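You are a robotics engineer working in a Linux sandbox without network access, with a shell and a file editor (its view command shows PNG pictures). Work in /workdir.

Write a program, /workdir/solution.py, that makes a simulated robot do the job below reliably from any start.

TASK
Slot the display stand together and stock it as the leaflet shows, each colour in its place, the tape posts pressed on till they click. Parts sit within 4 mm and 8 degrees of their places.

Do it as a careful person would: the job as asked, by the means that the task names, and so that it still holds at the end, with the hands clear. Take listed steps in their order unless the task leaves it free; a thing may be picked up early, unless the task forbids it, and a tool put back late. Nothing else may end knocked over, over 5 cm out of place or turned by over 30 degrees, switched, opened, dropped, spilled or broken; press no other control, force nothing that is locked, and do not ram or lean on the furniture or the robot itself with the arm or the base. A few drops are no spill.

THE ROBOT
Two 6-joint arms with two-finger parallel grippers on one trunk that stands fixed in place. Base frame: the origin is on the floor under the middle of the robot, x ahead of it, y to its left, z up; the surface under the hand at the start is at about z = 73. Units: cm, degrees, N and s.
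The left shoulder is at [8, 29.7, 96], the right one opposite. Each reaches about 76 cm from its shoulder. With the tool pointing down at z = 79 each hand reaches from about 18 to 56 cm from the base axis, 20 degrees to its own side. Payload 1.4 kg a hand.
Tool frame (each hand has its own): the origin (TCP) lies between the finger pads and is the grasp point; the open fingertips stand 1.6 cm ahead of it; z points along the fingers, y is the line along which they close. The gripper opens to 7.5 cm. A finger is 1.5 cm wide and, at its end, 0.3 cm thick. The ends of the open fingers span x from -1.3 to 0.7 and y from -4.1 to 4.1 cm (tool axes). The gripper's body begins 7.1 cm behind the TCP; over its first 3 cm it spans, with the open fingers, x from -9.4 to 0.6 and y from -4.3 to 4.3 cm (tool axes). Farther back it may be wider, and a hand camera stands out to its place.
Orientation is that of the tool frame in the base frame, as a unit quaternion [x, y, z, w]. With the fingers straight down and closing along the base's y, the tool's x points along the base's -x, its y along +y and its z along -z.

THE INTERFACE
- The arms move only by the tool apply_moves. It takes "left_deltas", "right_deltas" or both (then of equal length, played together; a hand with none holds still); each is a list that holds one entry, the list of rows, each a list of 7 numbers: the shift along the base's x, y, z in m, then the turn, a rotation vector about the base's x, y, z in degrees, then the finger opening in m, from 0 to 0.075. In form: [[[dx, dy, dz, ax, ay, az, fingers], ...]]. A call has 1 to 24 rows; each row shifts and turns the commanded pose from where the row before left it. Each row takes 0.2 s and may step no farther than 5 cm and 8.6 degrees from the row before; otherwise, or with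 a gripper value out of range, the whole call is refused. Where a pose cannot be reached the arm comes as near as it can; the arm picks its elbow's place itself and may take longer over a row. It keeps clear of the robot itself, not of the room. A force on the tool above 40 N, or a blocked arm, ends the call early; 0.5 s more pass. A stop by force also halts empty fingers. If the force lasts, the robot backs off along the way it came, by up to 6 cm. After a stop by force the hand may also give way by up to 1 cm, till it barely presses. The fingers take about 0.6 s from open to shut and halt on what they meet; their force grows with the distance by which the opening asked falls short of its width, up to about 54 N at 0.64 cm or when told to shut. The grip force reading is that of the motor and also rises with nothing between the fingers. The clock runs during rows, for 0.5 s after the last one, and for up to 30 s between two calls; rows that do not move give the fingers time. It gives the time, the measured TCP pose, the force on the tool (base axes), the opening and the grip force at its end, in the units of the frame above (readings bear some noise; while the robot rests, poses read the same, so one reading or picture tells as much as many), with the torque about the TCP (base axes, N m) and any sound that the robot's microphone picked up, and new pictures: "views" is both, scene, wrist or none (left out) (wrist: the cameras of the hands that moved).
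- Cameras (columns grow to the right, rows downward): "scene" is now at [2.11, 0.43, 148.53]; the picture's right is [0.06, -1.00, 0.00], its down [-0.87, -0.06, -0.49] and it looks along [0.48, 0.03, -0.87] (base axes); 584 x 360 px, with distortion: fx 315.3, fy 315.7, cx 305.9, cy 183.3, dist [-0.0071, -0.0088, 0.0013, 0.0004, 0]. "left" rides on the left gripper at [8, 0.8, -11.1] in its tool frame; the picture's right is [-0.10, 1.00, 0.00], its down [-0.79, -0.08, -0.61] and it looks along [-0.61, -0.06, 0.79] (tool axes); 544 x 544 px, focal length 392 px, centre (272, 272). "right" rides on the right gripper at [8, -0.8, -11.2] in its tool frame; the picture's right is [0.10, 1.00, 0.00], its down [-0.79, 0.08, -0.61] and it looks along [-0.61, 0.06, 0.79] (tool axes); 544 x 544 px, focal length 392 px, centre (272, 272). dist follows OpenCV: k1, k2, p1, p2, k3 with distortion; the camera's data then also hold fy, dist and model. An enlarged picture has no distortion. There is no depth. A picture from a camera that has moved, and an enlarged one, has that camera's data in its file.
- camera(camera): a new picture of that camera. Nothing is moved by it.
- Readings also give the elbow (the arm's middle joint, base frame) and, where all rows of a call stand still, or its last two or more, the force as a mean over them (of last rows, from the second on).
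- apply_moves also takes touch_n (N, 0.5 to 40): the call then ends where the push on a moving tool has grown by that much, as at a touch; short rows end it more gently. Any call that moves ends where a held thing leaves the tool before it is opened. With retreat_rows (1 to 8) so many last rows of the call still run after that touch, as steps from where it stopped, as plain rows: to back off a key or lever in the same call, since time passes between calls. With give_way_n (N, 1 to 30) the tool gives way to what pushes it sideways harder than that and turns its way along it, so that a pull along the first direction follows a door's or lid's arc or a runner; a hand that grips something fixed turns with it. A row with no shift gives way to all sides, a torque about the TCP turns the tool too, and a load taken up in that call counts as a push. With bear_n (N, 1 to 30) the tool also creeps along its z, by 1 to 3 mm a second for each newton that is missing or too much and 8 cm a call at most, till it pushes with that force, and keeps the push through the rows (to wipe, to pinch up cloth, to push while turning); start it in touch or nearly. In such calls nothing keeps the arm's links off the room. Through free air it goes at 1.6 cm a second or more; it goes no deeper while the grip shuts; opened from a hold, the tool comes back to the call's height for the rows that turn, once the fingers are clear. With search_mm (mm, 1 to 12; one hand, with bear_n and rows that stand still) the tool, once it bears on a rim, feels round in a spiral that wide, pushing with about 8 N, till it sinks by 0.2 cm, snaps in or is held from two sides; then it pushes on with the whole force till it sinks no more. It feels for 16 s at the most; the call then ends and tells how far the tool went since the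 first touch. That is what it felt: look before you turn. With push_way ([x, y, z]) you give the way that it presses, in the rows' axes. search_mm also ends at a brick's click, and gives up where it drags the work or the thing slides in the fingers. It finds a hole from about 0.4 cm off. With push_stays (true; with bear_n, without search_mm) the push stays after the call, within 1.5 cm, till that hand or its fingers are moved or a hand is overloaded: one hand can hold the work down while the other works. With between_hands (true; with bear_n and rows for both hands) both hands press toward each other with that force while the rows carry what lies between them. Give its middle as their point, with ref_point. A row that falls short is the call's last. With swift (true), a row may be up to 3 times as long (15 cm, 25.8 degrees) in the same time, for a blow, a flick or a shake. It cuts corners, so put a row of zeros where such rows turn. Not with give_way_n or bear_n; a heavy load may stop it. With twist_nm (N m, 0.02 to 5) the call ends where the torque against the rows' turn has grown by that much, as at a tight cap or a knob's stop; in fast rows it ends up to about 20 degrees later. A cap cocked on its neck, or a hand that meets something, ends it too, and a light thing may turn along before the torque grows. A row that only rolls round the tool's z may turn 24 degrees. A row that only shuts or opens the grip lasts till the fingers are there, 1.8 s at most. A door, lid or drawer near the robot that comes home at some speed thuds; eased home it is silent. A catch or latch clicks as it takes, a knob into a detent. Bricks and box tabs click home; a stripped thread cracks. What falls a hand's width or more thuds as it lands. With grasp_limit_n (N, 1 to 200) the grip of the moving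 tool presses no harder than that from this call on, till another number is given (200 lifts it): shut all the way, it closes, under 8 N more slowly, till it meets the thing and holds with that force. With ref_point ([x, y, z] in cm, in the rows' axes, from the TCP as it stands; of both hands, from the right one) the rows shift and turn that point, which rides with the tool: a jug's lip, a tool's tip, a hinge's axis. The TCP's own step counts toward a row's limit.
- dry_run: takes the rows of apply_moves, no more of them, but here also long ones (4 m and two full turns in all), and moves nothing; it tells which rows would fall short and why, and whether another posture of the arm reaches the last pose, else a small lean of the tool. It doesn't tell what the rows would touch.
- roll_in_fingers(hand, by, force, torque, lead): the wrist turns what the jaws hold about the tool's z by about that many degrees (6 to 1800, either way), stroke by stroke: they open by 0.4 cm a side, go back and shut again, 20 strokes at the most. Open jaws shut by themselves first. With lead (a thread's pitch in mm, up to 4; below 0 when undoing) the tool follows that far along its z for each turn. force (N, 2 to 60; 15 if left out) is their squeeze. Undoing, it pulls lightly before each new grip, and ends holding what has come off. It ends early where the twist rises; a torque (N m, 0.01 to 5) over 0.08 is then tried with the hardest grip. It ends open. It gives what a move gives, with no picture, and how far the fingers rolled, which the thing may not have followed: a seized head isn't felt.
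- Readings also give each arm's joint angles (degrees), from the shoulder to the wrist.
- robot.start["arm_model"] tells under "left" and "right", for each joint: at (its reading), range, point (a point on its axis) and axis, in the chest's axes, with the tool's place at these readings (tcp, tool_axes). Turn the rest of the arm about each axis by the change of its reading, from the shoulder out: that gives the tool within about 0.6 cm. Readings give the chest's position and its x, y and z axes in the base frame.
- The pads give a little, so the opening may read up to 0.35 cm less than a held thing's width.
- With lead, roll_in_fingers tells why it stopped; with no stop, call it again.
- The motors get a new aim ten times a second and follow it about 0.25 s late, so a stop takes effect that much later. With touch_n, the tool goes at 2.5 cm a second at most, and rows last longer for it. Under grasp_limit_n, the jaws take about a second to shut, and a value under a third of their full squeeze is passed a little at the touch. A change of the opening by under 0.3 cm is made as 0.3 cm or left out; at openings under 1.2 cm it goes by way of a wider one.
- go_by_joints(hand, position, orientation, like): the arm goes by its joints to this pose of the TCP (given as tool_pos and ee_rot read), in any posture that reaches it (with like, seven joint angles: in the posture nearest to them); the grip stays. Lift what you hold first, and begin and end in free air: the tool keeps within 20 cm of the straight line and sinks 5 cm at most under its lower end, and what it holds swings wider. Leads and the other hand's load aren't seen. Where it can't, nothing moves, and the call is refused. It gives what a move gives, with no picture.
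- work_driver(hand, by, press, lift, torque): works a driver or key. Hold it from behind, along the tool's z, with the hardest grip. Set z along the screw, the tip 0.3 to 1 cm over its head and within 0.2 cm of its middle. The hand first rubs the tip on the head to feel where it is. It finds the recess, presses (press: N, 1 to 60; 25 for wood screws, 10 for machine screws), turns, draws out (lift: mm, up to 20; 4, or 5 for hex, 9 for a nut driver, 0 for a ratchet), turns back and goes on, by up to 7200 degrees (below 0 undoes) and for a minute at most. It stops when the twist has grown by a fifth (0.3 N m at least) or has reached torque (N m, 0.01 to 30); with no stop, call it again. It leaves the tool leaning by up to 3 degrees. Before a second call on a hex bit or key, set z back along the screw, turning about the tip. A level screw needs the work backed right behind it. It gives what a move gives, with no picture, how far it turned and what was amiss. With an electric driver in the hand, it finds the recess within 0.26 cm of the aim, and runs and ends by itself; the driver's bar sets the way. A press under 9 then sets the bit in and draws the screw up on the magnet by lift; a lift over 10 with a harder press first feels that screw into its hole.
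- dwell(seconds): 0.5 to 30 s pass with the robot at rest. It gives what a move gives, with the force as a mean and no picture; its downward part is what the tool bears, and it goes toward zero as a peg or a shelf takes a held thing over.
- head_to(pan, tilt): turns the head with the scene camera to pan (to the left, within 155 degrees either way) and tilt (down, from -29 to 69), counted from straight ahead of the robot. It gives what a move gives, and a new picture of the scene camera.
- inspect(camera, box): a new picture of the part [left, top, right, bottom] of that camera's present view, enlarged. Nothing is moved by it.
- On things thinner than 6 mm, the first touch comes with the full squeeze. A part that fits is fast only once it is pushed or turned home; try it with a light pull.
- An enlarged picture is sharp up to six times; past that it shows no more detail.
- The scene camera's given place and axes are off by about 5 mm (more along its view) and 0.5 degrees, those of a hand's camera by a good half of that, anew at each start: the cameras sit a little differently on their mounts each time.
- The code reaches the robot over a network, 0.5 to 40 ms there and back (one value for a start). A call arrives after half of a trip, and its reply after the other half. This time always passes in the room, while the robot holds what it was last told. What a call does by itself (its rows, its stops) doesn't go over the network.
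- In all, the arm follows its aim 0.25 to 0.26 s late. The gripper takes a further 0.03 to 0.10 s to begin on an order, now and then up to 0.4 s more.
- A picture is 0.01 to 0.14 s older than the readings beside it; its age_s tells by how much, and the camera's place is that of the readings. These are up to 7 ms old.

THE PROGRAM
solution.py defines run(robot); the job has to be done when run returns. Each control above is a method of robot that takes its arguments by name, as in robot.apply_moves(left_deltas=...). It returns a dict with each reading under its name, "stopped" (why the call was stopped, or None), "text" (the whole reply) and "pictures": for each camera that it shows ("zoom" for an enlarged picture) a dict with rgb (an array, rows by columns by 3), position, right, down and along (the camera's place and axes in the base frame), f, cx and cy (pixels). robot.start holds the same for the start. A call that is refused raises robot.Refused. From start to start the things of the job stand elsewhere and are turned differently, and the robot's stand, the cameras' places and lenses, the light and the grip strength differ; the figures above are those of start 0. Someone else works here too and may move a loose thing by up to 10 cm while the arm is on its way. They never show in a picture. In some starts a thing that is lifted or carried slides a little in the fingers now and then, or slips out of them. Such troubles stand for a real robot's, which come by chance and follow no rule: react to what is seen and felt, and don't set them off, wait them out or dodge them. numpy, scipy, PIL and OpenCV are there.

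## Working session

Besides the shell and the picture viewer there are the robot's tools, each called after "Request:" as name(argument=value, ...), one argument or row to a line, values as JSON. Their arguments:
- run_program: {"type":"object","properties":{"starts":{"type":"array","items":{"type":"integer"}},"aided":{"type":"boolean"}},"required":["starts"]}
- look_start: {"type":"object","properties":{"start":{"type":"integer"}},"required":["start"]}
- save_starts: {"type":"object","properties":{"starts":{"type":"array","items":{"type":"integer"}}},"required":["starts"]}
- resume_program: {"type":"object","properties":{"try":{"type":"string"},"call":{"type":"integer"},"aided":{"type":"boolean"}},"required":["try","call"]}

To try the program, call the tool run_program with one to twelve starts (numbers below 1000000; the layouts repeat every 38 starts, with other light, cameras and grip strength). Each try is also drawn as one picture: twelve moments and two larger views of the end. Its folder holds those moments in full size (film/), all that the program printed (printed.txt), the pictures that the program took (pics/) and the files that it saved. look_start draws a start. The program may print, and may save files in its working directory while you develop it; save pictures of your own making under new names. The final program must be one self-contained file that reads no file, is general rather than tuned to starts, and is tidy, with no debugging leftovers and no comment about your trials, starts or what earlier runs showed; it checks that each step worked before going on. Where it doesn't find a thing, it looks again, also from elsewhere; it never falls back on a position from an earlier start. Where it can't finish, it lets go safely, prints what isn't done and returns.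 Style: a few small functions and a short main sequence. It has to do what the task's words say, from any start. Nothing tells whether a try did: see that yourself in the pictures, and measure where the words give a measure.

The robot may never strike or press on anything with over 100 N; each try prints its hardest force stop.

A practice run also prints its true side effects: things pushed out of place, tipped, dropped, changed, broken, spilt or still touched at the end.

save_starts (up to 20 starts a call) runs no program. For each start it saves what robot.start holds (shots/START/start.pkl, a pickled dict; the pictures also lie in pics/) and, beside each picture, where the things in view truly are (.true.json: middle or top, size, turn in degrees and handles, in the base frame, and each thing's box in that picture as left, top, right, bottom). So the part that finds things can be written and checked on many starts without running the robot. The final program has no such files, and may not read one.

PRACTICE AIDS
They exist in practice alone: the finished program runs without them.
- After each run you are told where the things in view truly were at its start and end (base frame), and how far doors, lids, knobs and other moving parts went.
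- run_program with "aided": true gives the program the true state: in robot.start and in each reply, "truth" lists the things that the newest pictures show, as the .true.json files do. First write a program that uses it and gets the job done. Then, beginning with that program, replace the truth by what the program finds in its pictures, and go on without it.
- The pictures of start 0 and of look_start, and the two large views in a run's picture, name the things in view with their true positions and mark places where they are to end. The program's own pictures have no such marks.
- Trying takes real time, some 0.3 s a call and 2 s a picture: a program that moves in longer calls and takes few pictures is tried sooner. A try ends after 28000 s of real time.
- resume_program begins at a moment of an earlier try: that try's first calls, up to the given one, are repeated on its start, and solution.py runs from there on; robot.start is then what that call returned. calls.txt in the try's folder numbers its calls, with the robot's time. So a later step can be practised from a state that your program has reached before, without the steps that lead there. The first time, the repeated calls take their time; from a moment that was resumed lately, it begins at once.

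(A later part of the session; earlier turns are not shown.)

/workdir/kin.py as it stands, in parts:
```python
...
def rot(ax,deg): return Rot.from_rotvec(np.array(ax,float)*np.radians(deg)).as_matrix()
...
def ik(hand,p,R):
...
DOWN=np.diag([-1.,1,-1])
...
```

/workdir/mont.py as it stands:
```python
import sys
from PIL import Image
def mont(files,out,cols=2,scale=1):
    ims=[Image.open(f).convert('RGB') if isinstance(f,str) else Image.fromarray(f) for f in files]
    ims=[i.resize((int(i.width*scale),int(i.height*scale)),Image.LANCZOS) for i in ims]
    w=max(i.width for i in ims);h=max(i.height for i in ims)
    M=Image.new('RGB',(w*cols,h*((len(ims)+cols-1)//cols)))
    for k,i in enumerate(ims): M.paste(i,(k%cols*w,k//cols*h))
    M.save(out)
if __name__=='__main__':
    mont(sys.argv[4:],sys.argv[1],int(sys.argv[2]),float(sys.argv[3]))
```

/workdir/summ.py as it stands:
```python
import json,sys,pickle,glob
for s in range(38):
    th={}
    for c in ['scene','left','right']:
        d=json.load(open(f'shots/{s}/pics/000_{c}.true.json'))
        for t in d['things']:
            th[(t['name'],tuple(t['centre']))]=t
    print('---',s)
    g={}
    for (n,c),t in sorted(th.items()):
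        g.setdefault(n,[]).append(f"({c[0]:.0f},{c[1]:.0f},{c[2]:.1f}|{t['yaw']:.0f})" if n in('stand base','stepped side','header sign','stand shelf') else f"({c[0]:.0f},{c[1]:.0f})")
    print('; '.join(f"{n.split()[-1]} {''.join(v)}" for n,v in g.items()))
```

View /tmp/m.png

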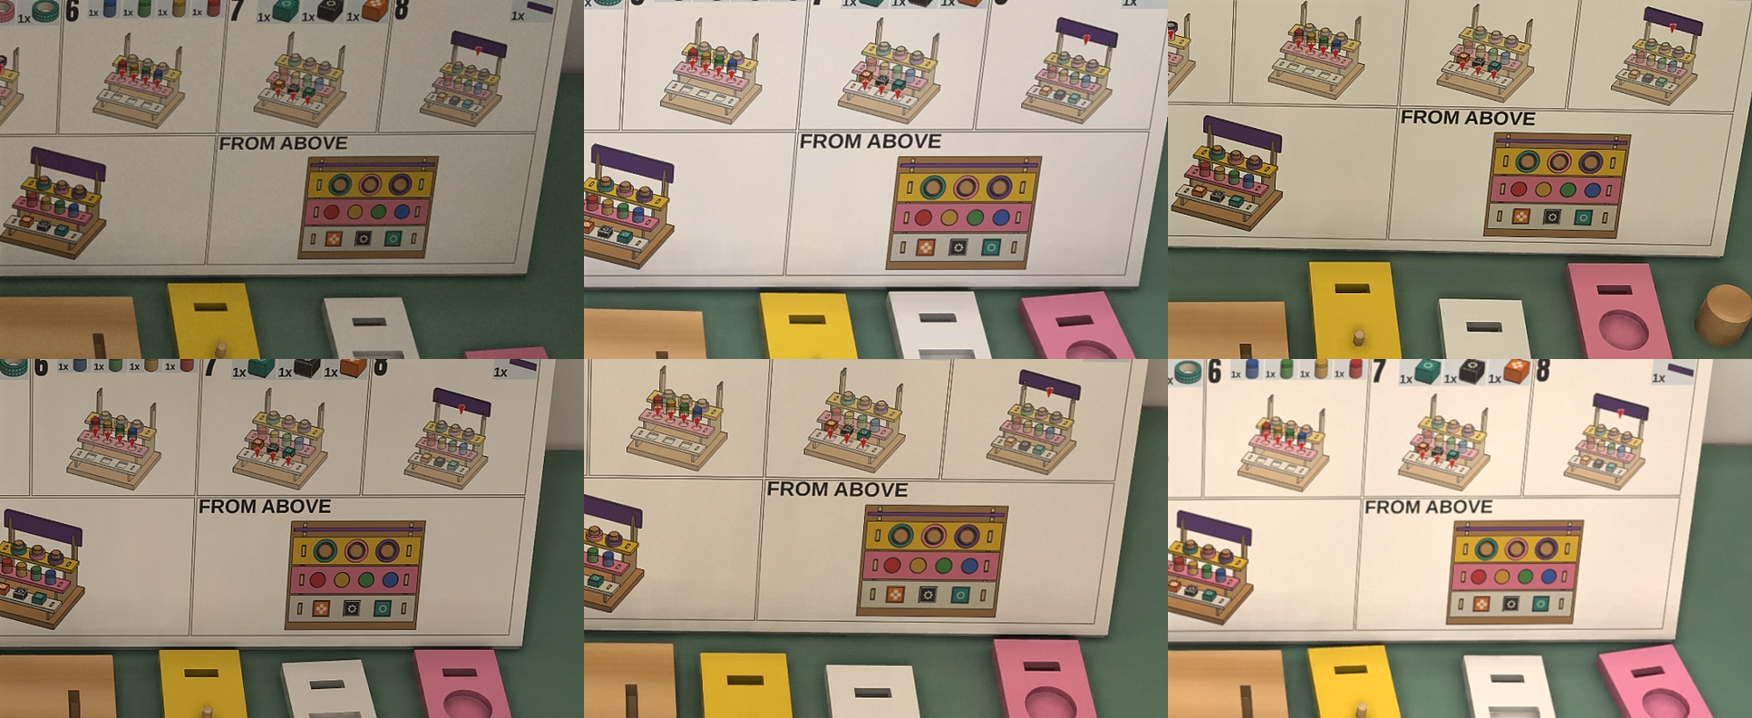

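View /tmp/m2.png

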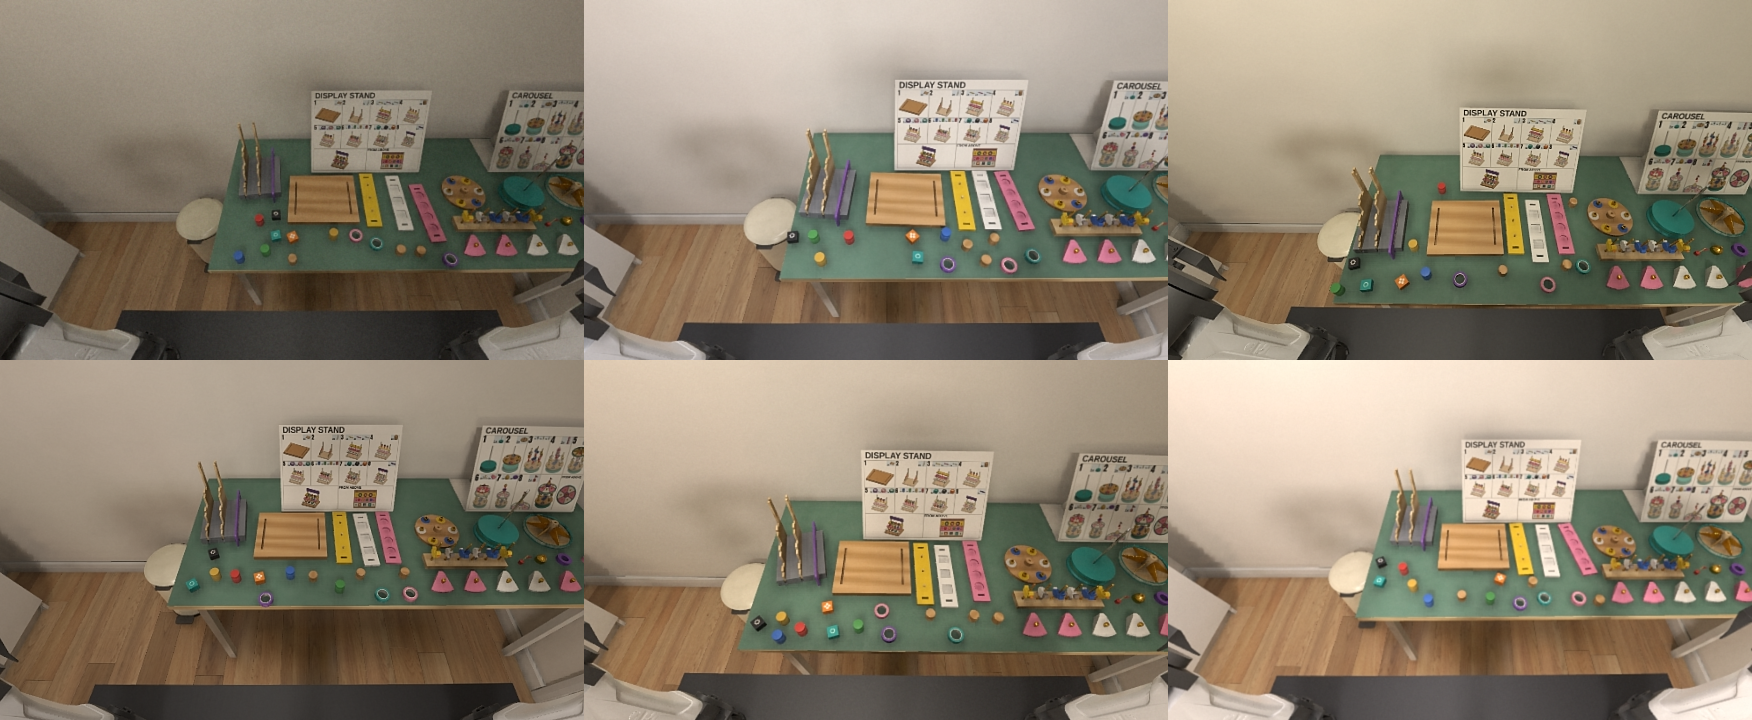

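```bash
cd /workdir; cat > solution.py <<'E'
import numpy as np, pickle, sys
sys.path.insert(0,'/workdir')
from kin import *
def proj(c,p):
    d=np.array(p)-c['position'];z=d@c['along']
    return np.array([c['cx']+c['f']*(d@c['right'])/z,c['cy']+c['f']*(d@c['down'])/z])
def zoom(robot,name,c,p,k):
    u=proj(c,p);H,W=c['rgb'].shape[:2];w,h=W/k/2,H/k/2
    u=np.clip(u,[w,h],[W-w,H-h])
    return robot.inspect(camera=name,box=[int(u[0]-w),int(u[1]-h),int(u[0]+w),int(u[1]+h)])
def pr(r,h,t=''):
    print(t,r['clock'],np.array(r[h+'_tool_pos']),(Rot.from_quat(r[h+'_ee_rot'])*Rot.from_matrix(DOWN).inv()).as_rotvec(degrees=True),r[h+'_wrist_force'],r[h+'_grip_width'],r['stopped'])
def run(robot):
    r=robot.start
    for h,s in (('left',1),('right',-1)):
        R=rot([0,0,1],s*70)@DOWN
        r=robot.go_by_joints(hand=h,position=[14,s*52,100],orientation=Rot.from_matrix(R).as_quat())
    r=robot.head_to(pan=0,tilt=52)
    c=r['pictures']['scene']
    for p in ([54,32,88],[54,30,78],[48,26,75],[62,25,76],[44,14,74],[59,14,74],[44,-5,74],[59,-5,74],[43,-15,74],[57,-15,74],[45,-29,74],[57,-29,74],[33,-12,74],[33,2,74],[33,16,74],[31,30,74]):
        zoom(robot,'scene',c,p,5.9)
    R=rot(Z,60)@rot(Y,-35)@DOWN
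    print(ik('right',[50,2,86],R))
    r=robot.go_by_joints(hand='right',position=[45,0,95],orientation=Rot.from_matrix(R).as_quat());pr(r,'right')
    r=robot.apply_moves(right_deltas=[[[0.01,0.004,-0.018,0,0,0,0.075]]*5],views='wrist');pr(r,'right')
    c=r['pictures']['right']
    zoom(robot,'right',c,[54,28,84],2)
    zoom(robot,'right',c,[62,30,91],5)
    for k in range(3):
        r=robot.apply_moves(right_deltas=[[[0,0,0,0,0,0,0.075]]]);pr(r,'right','zero')
    for k in range(6):
        r=robot.apply_moves(right_deltas=[[[0,0,0.001,0,0,0,0.075]]]);pr(r,'right','up1mm')
    for k in range(6):
        r=robot.apply_moves(right_deltas=[[[0,0,-0.001,0,0,0,0.075]]]);pr(r,'right','dn1mm')
    for k in range(6):
        r=robot.apply_moves(right_deltas=[[[0,0.001,0,0,0,0,0.075]]]);pr(r,'right','y1mm')
    for k in range(6):
        r=robot.apply_moves(right_deltas=[[[0,-0.001,0,0,0,0,0.075]]]);pr(r,'right','-y1mm')
    print(r['text'])
    R=rot(Y,-35)@DOWN
    r=robot.go_by_joints(hand='right',position=[50,-10,96],orientation=Rot.from_matrix(R).as_quat());pr(r,'right')
    r=robot.camera(camera='right')
    c=r['pictures']['right']
    for k in range(3):
        for j in range(3):
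            robot.inspect(camera='right',box=[90+120*k,30+120*j,90+120*k+125,30+120*j+125])
E
```

```text
(no output)
```

Request:
run_program(
  starts=[38],
  aided=true,
)

```text
start 38: the program ran to its end; ended at 29 s after 61 calls; force stops 0; side effects: none; picture: runs/007_start38/film.png
truly, at the start (base frame, cm): stand base middle [51.5, 4.5, 73.9], turned -90.0 degrees; stepped side middle [54.2, 33.3, 83.5], turned -78.0 degrees; stepped side middle [55.2, 28.4, 83.5], turned -78.0 degrees; header sign middle [55.7, 23.4, 76.4], turned 12.0 degrees; stand shelf middle [49.2, -18.9, 73.5], turned 0.0 degrees; stand shelf middle [51.2, -29.0, 73.5], turned 0.0 degrees; stand shelf middle [50.0, -11.7, 74.0], turned 0.0 degrees; washi tape roll middle [29.3, -19.4, 73.7], turned 96.0 degrees; flower stamp middle [36.9, 17.1, 74.2], turned -78.0 degrees; washi tape roll middle [36.2, 1.3, 73.7], turned -30.0 degrees; flower stamp middle [31.9, 36.0, 74.2], turned -134.0 degrees; washi tape roll middle [29.3, -0.8, 73.7], turned 86.0 degrees; flower stamp middle [29.6, 14.6, 74.2], turned 106.0 degrees; glitter jar middle [30.1, 23.4, 74.9], turned 114.0 degrees; glitter jar middle [33.1, 29.2, 74.9], turned -94.0 degrees; glitter jar middle [31.1, 7.6, 74.9], turned 176.0 degrees
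truly, at the end (base frame, cm): stand base middle [51.5, 4.5, 73.9], turned -90.0 degrees; stepped side middle [54.2, 33.3, 83.5], turned -78.0 degrees; stepped side middle [55.2, 28.4, 83.5], turned -78.0 degrees; header sign middle [55.7, 23.4, 76.4], turned 12.0 degrees; stand shelf middle [49.2, -18.9, 73.5], turned 0.0 degrees; stand shelf middle [51.2, -29.0, 73.5], turned 0.0 degrees; stand shelf middle [50.0, -11.7, 74.0], turned 0.0 degrees; washi tape roll middle [29.3, -19.4, 73.7], turned 96.0 degrees; flower stamp middle [36.9, 17.1, 74.2], turned -78.0 degrees; washi tape roll middle [36.2, 1.3, 73.7], turned -30.0 degrees; flower stamp middle [31.9, 36.0, 74.2], turned -134.0 degrees; washi tape roll middle [29.3, -0.8, 73.7], turned 86.0 degrees; flower stamp middle [29.6, 14.6, 74.2], turned 106.0 degrees; glitter jar middle [30.1, 23.4, 74.9], turned 114.0 degrees; glitter jar middle [33.1, 29.2, 74.9], turned -94.0 degrees; glitter jar middle [31.1, 7.6, 74.9], turned 176.0 degrees
1.5] 7.5 None
up1mm 14.4 [49.58  1.85 86.5 ] [ 17.63 -31.74  57.52] [-7.3, -5.0, -1.1] 7.5 None
up1mm 15.1 [49.72  1.94 86.75] [ 17.64 -32.12  57.54] [-5.7, -3.4, -1.4] 7.5 None
dn1mm 15.8 [49.73  1.95 86.75] [ 17.64 -32.12  57.54] [-7.0, -4.3, -0.5] 7.5 None
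dn1mm 16.6 [49.74  1.94 86.75] [ 17.64 -32.12  57.54] [-5.3, -2.3, -0.4] 7.5 None
dn1mm 17.3 [49.75  1.94 86.75] [ 17.64 -32.12  57.54] [-4.9, -2.4, -0.4] 7.5 None
dn1mm 18.0 [49.75  1.95 86.75] [ 17.64 -32.12  57.54] [-6.3, -3.2, -0.6] 7.5 None
dn1mm 18.7 [49.75  1.95 86.74] [ 17.64 -32.12  57.54] [-6.0, -3.1, -0.2] 7.5 None
dn1mm 19.4 [49.77  1.94 86.74] [ 17.64 -32.12  57.54] [-4.6, -2.7, 0.9] 7.5 None
y1mm 20.1 [49.77  1.94 86.73] [ 17.64 -32.12  57.54] [-5.5, -2.3, 1.2] 7.5 None
y1mm 20.9 [49.76  1.96 86.73] [ 17.64 -32.12  57.54] [-5.4, -3.0, 0.6] 7.5 None
y1mm 21.6 [49.74  1.99 86.71] [ 17.64 -32.12  57.54] [-6.9, -4.5, 0.5] 7.5 None
y1mm 22.3 [49.69  2.05 86.64] [ 17.63 -32.1   57.64] [-9.8, -5.0, -0.4] 7.5 None
y1mm 23.0 [49.8   2.12 86.67] [ 17.65 -32.38  57.57] [-9.2, -6.0, -0.4] 7.5 None
y1mm 23.7 [49.73  2.23 86.66] [ 17.64 -32.12  57.8 ] [-8.9, -5.7, -0.2] 7.5 None
-y1mm 24.4 [49.77  2.18 86.64] [ 17.64 -32.12  57.8 ] [-8.1, -4.9, -0.8] 7.5 None
-y1mm 25.1 [49.8   2.15 86.65] [ 17.65 -32.13  57.7 ] [-4.7, -3.3, -0.4] 7.5 None
-y1mm 25.9 [49.82  2.12 86.64] [ 17.65 -32.13  57.7 ] [-4.7, -2.3, 1.1] 7.5 None
-y1mm 26.6 [49.88  2.06 86.62] [ 17.64 -32.23  57.53] [-3.7, -2.3, 0.5] 7.5 None
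-y1mm 27.3 [49.89  2.04 86.62] [ 17.64 -32.23  57.53] [-3.5, -1.7, 0.2] 7.5 None
-y1mm 28.0 [49.91  2.01 86.62] [ 17.64 -32.23  57.53] [-3.2, -0.2, -0.3] 7.5 None
clock: 28.0
left_tool_pos: [13.97, 52.34, 99.77]
left_ee_rot: [-0.577, 0.817, 0.003, -0.004]
left_wrist_force: [2.1, 3.7, 1.2]
left_moment: [0.08, 0.02, 0.09]
left_grip_width: 7.5
left_finger_force: 0.1
left_joint angles: [-70.0, 2.3, 0.0, 98.3, 79.7, 90.6, 0.5]
left_elbow: [7.03, 32.89, 122.4]
right_tool_pos: [49.91, 2.01, 86.62]
right_ee_rot: [-0.473, 0.828, 0.145, 0.265]
right_wrist_force: [-3.2, -0.2, -0.3]
right_moment: [-0.06, 0.03, -0.09]
right_grip_width: 7.5
right_finger_force: 0.1
right_joint angles: [33.5, 44.0, 0.0, 73.5, 29.9, 76.0, -21.8]
right_elbow: [22.9, -18.8, 115.0]
right joints allow a turn about the tool's z of: [140.0, -90.0]
chest position: [0.0, -0.01, 95.99]
chest axes: [[1.0, 0.0, 0.0], [0.0, 1.0, 0.0], [0.0, 0.0, 1.0]]
head pan, tilt: [0.0, 52.0]
 29.0 [50.9  -9.04 97.24] [  2.8  -37.35   4.44] [1.0, 0.7, 2.0] 7.5 None
```

```bash
cd /workdir; head -12 runs/007_start38/printed.txt; ls runs/007_start38/pics | grep png | tr '\n' ' '; P=runs/007_start38/pics; python3 mont.py /tmp/m.png 3 1.1 $P/021_right.png $P/022_zoom.png $P/023_zoom.png; python3 mont.py /tmp/m2.png 3 1 $P/00{4,5,6,7,8,9}_zoom.png $P/01{2,3,4,5,6,7}_zoom.png
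```

```text
[ 33.21  45.04  73.04  29.92  75.02 -22.47]
 7.1 [43.99 -0.33 95.06] [ 18.22 -30.37  57.34] [-6.2, -3.1, -2.3] 7.5 None
 8.6 [48.93  1.51 85.83] [ 17.36 -30.24  57.43] [-7.9, -3.6, -0.9] 7.5 None
zero 9.4 [49.25  1.7  86.1 ] [ 17.5  -31.1   57.47] [-7.5, -3.3, 0.3] 7.5 None
zero 10.1 [49.27  1.7  86.1 ] [ 17.5  -31.1   57.47] [-7.7, -4.5, -0.4] 7.5 None
zero 10.8 [49.28  1.7  86.11] [ 17.5  -31.1   57.47] [-7.8, -3.7, -0.5] 7.5 None
up1mm 11.5 [49.38  1.76 86.25] [ 17.63 -31.36  57.49] [-8.5, -4.0, 0.1] 7.5 None
up1mm 12.2 [49.43  1.78 86.36] [ 17.5  -31.48  57.49] [-8.4, -3.4, -0.8] 7.5 None
up1mm 13.0 [49.44  1.79 86.38] [ 17.5  -31.48  57.49] [-7.2, -4.5, -0.5] 7.5 None
up1mm 13.7 [49.57  1.85 86.49] [ 17.63 -31.74  57.52] [-7.5, -3.7, -1.5] 7.5 None
up1mm 14.4 [49.58  1.85 86.5 ] [ 17.63 -31.74  57.52] [-7.3, -5.0, -1.1] 7.5 None
up1mm 15.1 [49.72  1.94 86.75] [ 17.64 -32.12  57.54] [-5.7, -3.4, -1.4] 7.5 None
000_left.png 000_right.png 000_scene.png 003_scene.png 004_zoom.png 005_zoom.png 006_zoom.png 007_zoom.png 008_zoom.png 009_zoom.png 010_zoom.png 011_zoom.png 012_zoom.png 013_zoom.png 014_zoom.png 015_zoom.png 016_zoom.png 017_zoom.png 018_zoom.png 019_zoom.png 021_right.png 022_zoom.png 023_zoom.png 056_right.png 057_zoom.png 058_zoom.png 059_zoom.png 060_zoom.png 061_zoom.png 062_zoom.png 063_zoom.png 064_zoom.png 065_zoom.png 
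```

View /tmp/m.png

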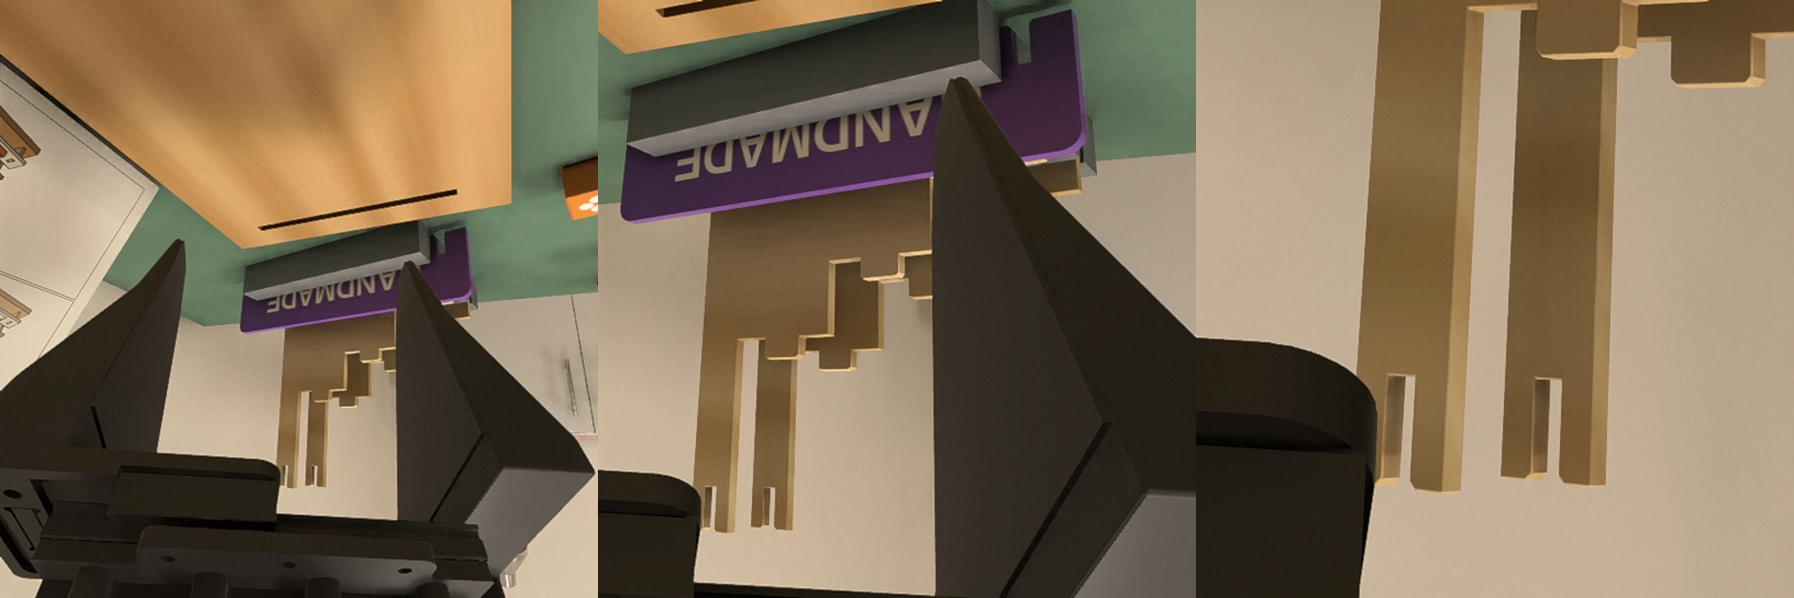

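View /tmp/m2.png

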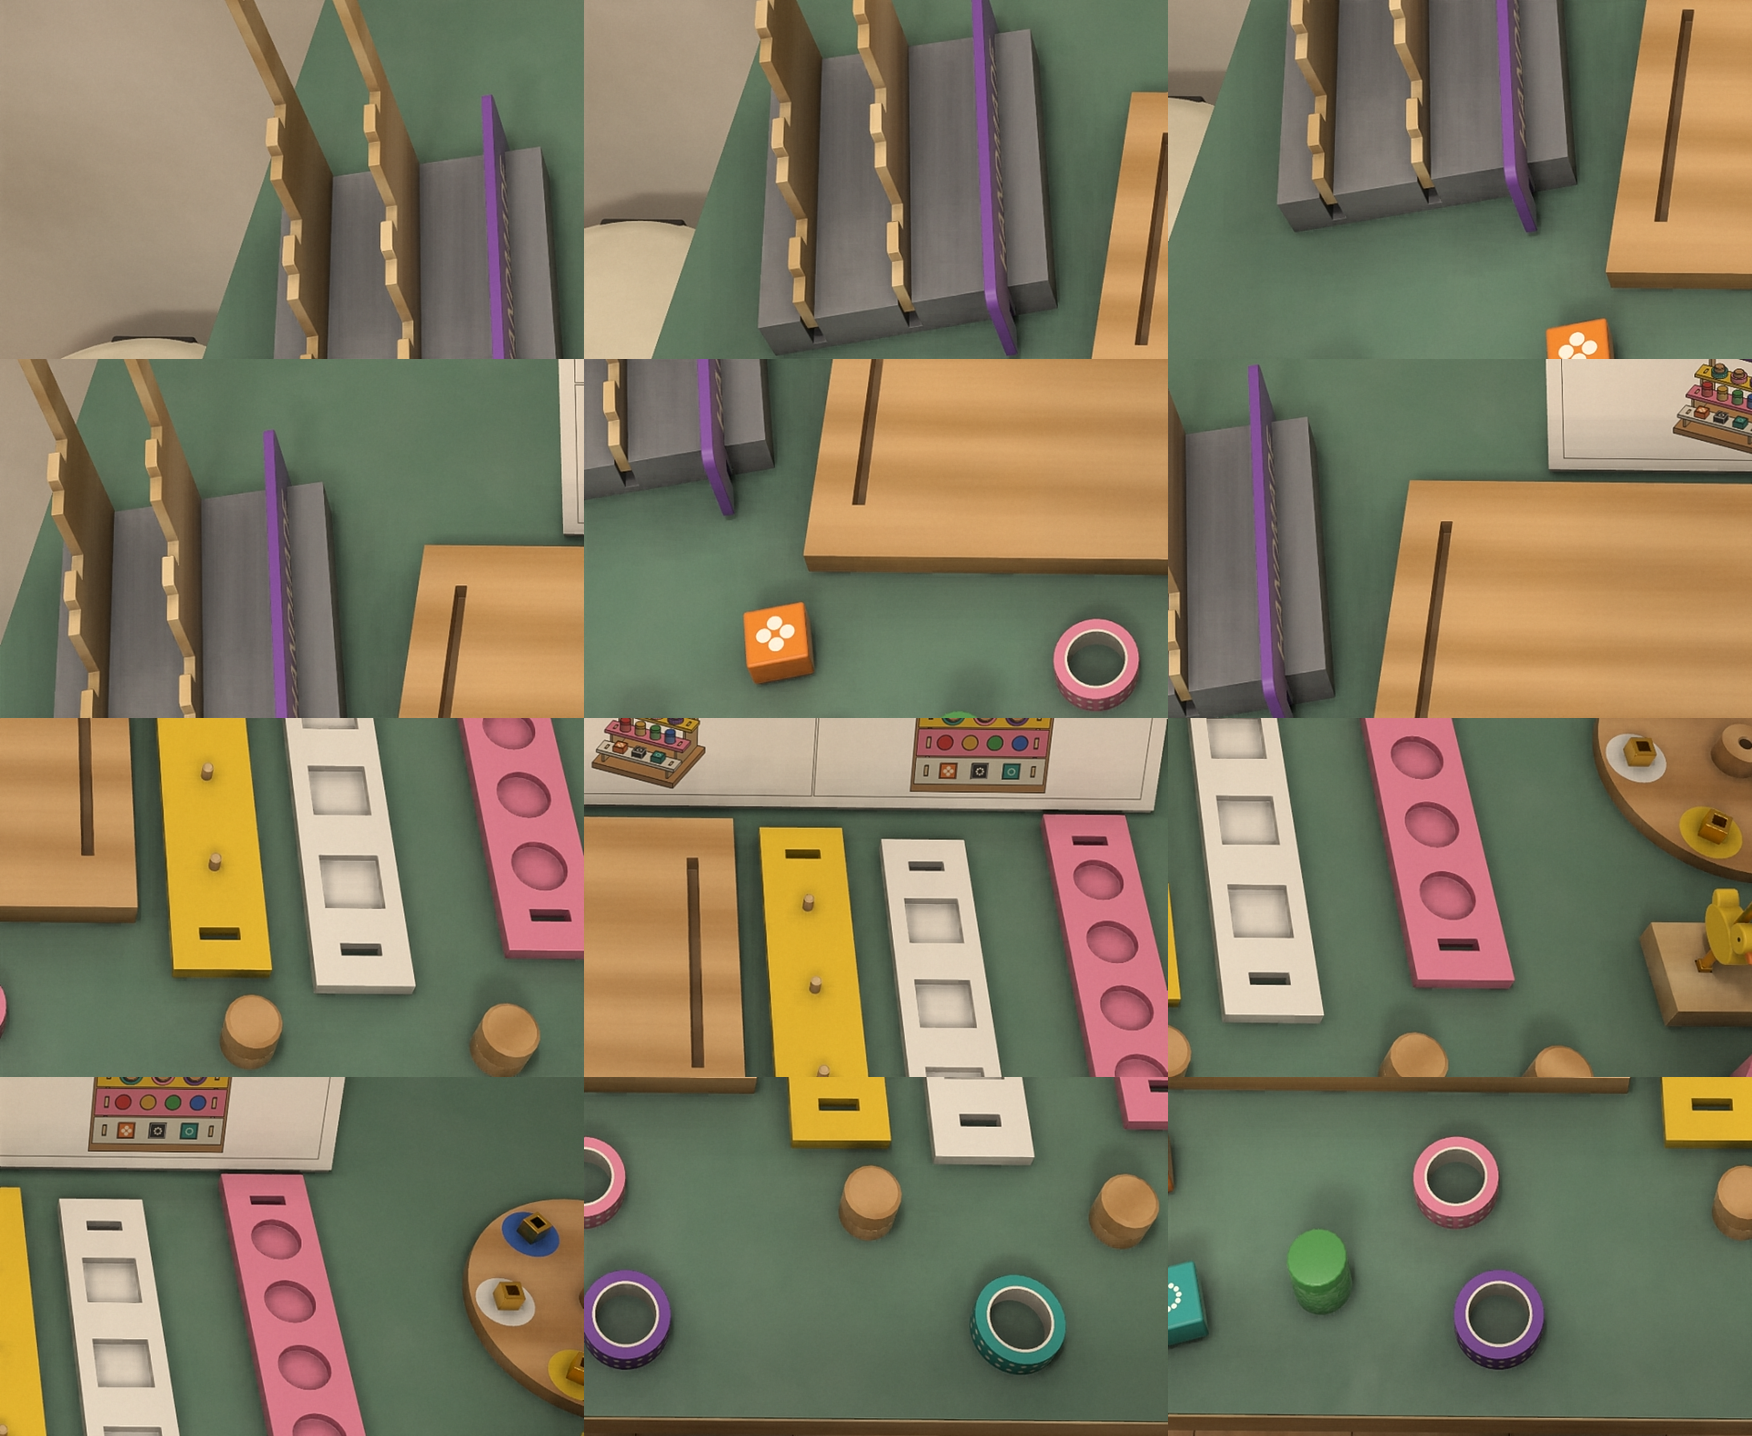

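```bash
cd /workdir
cat > util.py <<'E'
import json,numpy as np,cv2
from PIL import Image
def load(path):
    path=path.replace('.png','')
    d={k:np.array(v) if isinstance(v,list) else v for k,v in json.load(open(path+'.json')).items()}
    d['rgb']=np.array(Image.open(path+'.png').convert('RGB'));return d
def proj(c,p):
    d=np.array(p,float)-c['position'];z=d@c['along']
    return np.stack([c['cx']+c['f']*(d@c['right'])/z,c['cy']+c['f']*(d@c['down'])/z],-1)
def rectify(c,o,u,v,w,h,ppc=40):
    a,b=np.meshgrid((np.arange(int(w*ppc))+.5)/ppc,(np.arange(int(h*ppc))+.5)/ppc)
    P=np.array(o)+a[...,None]*np.array(u)+b[...,None]*np.array(v)
    q=proj(c,P).astype(np.float32)-.5
    return cv2.remap(c['rgb'],q[...,0],q[...,1],cv2.INTER_CUBIC)
E
python3 - <<'E'
from util import *
import glob
for f in sorted(glob.glob('runs/007_start38/pics/0[012]*.json'))[3:8]: print(f,open(f).read())
c=load('runs/007_start38/pics/008_zoom');print(proj(c,[[41.5,16.5,74.8],[41.5,16.5,73]]))
c=load('runs/007_start38/pics/009_zoom');print(proj(c,[[61.5,16.5,74.8]]))
c=load('runs/007_start38/pics/012_zoom');print(proj(c,[[41.5,-7.5,74.8]]))
c=load('runs/007_start38/pics/013_zoom');print(proj(c,[[61.5,-7.5,74.8]]))
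E
P=runs/007_start38/pics; python3 mont.py /tmp/m.png 4 0.8 $P/056_right.png $P/05{7,8,9}_zoom.png $P/06{0,1,2,3}_zoom.png
```

```text
runs/007_start38/pics/003_scene.json {"position": [3.13, -0.0, 149.67], "right": [0.0, -1.0, 0.0], "down": [-0.7879, 0.0, -0.6158], "along": [0.6158, 0.0, -0.7879], "f": 272.6, "cx": 305.9, "cy": 183.3, "fy": 273.0, "dist": [-0.0071, -0.0088, 0.0013, 0.0004, 0], "model": "radial", "age_s": 0.041}
runs/007_start38/pics/004_zoom.json {"position": [3.13, -0.0, 149.67], "right": [-0.0001, -1.0, 0.0], "down": [-0.7879, 0.0, -0.6158], "along": [0.6158, 0.0, -0.7879], "f": 1596.2, "cx": 934.6, "cy": 226.1, "age_s": 0.018}
runs/007_start38/pics/005_zoom.json {"position": [3.13, -0.0, 149.67], "right": [-0.0001, -1.0, 0.0], "down": [-0.7879, 0.0, -0.6159], "along": [0.6159, 0.0, -0.7879], "f": 1600.5, "cx": 841.8, "cy": 108.5, "age_s": 0.038}
runs/007_start38/pics/006_zoom.json {"position": [3.13, -0.0, 149.67], "right": [-0.0001, -1.0, 0.0], "down": [-0.7879, 0.0001, -0.6159], "along": [0.6159, 0.0, -0.7879], "f": 1601.9, "cx": 777.4, "cy": -15.2, "age_s": 0.025}
runs/007_start38/pics/007_zoom.json {"position": [3.13, -0.0, 149.67], "right": [-0.0001, -1.0, 0.0], "down": [-0.7878, 0.0001, -0.6159], "along": [0.6159, 0.0, -0.7878], "f": 1601.9, "cx": 718.4, "cy": 202.5, "age_s": 0.035}
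[[238.93128128 216.86051993]
 [244.34589523 232.83868948]]
[[257.03180214 139.70284991]]
[[157.14090965 204.71385897]]
[[163.67025971 114.22939652]]
```

View /tmp/m.png

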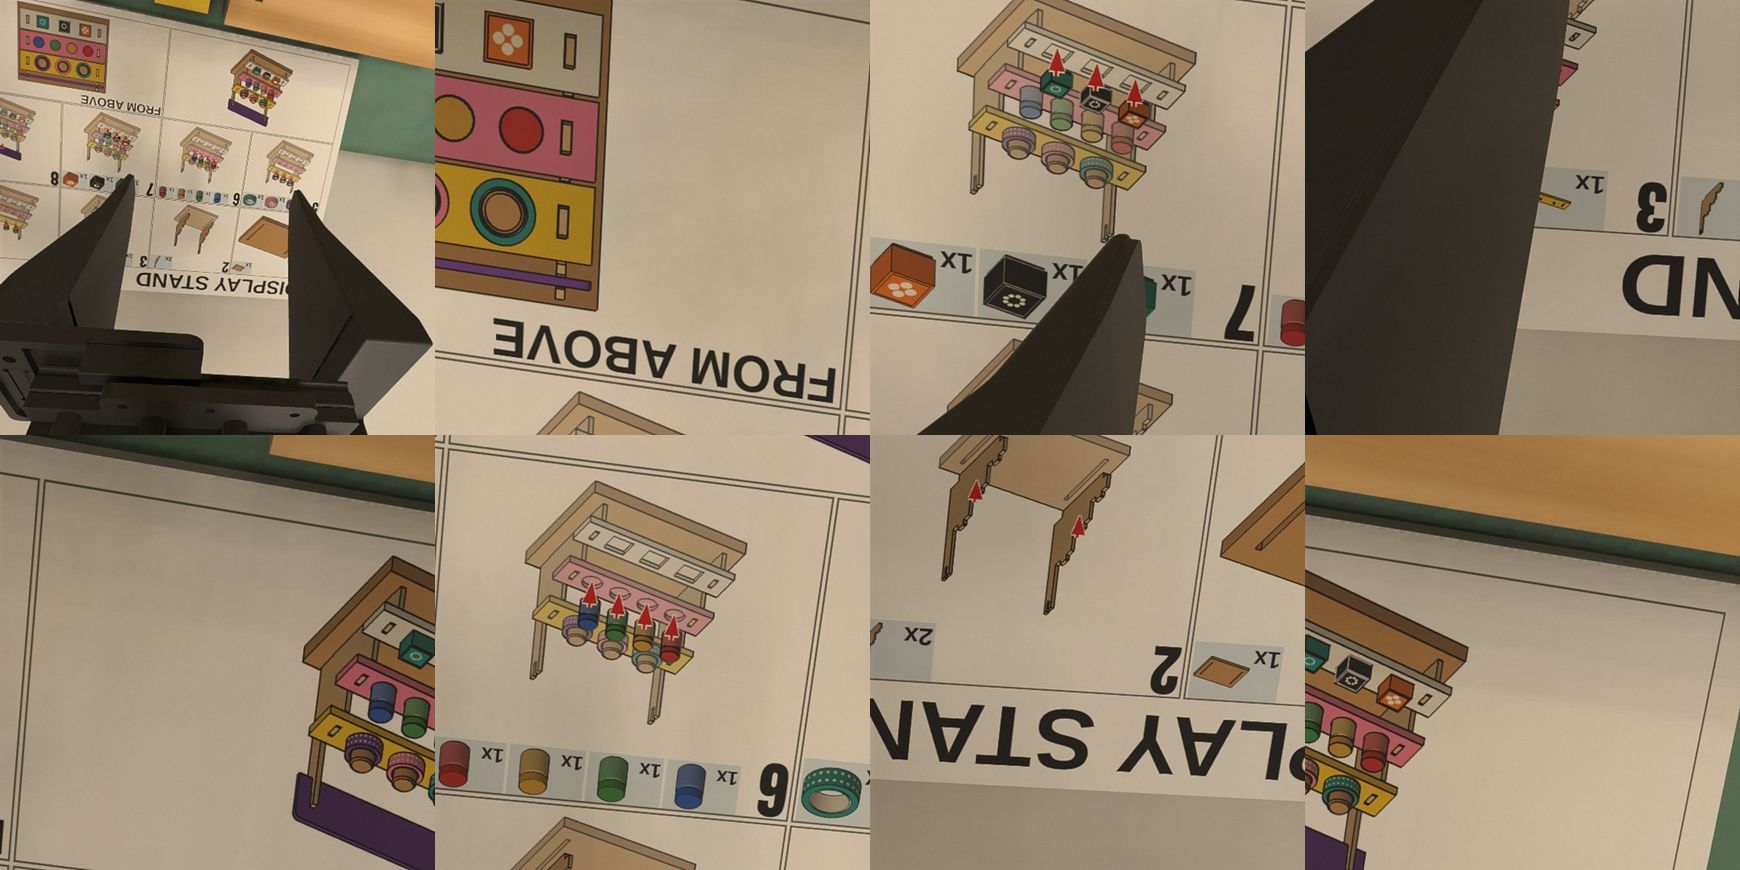

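```bash
cd /workdir; ls -l --time-style=full-iso runs/006*/solution.py runs/006*/printed.txt runs/006*/truth.pkl runs/007*/solution.py runs/007*/printed.txt | awk '{print $7,$9}'; python3 - <<'E'
from util import *
from scipy.optimize import least_squares
from scipy.spatial.transform import Rotation as Rot
from mont import mont
P='runs/007_start38/pics/'
obs=[('008',[41.5,16.5,74.8],(222,197)),('009',[61.5,16.5,74.8],(242,122)),('012',[41.5,-7.5,74.8],(137,190)),('013',[61.5,-7.5,74.8],(149,101))]
C={k:load(P+k+'_zoom') for k in ['%03d'%i for i in range(4,20)]}
def adj(c,x):
    c=dict(c);R=Rot.from_rotvec(x[:3]).as_matrix()
    for k in('right','down','along'):c[k]=R@c[k]
    c['position']=c['position']+x[3:];return c
def res(x): return np.r_[np.concatenate([proj(adj(C[k],x),p)-u for k,p,u in obs]),x[:3]/.009*.5,x[3:]/.6*.5]
x=least_squares(res,np.zeros(6)).x;print(x,res(x))
def grid(im,ppc):
    im=im.copy()
    for i in range(0,im.shape[1],ppc): im[::6,i]=255 if i//ppc%5==0 else 0
    for i in range(0,im.shape[0],ppc): im[i,::6]=255 if i//ppc%5==0 else 0
    return im
a=grid(rectify(adj(C['012'],x),[51.5,-2.5,74.0],[0,-1,0],[-1,0,0],22,15,40),40)
b=grid(rectify(adj(C['014'],x),[52.2,-15,74.0],[0,-1,0],[-1,0,0],22,15,40),40)
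c=grid(rectify(adj(C['008'],x),[51.5,17.5,74.8],[0,-1,0],[-1,0,0],22,15,40),40)
d=grid(rectify(adj(C['009'],x),[62.5,17.5,74.8],[0,-1,0],[-1,0,0],22,15,40),40)
mont([a,b,c,d],'/tmp/m.png',2)
E
```

```text
02:29:23.977906034 runs/006_start1/printed.txt
02:29:23.725696119 runs/006_start1/solution.py
02:29:25.758278748 runs/006_start1/truth.pkl
02:29:15.251235891 runs/006_start2/printed.txt
02:29:14.940946352 runs/006_start2/solution.py
02:29:17.464682082 runs/006_start2/truth.pkl
02:29:24.119236215 runs/006_start21/printed.txt
02:29:23.869550940 runs/006_start21/solution.py
02:29:25.911883899 runs/006_start21/truth.pkl
02:29:14.918814764 runs/006_start29/printed.txt
02:29:14.575879294 runs/006_start29/solution.py
02:29:17.220351587 runs/006_start29/truth.pkl
02:29:15.547235902 runs/006_start34/printed.txt
02:29:15.251002704 runs/006_start34/solution.py
02:29:17.658726620 runs/006_start34/truth.pkl
02:29:15.055094786 runs/006_start38/printed.txt
02:29:14.753749814 runs/006_start38/solution.py
02:29:17.479605971 runs/006_start38/truth.pkl
02:30:29.522508577 runs/007_start38/printed.txt
02:30:18.274315407 runs/007_start38/solution.py
[-0.01254773  0.00956427  0.00438225 -0.16788768 -0.2038795   0.28427695] [-0.53789994  0.32138922  0.69970064 -0.16732586  0.38636105 -0.26182079
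 -0.52543744  0.09852875 -0.6970959   0.53134849  0.24345834 -0.1399064
 -0.16989958  0.23689746]
```

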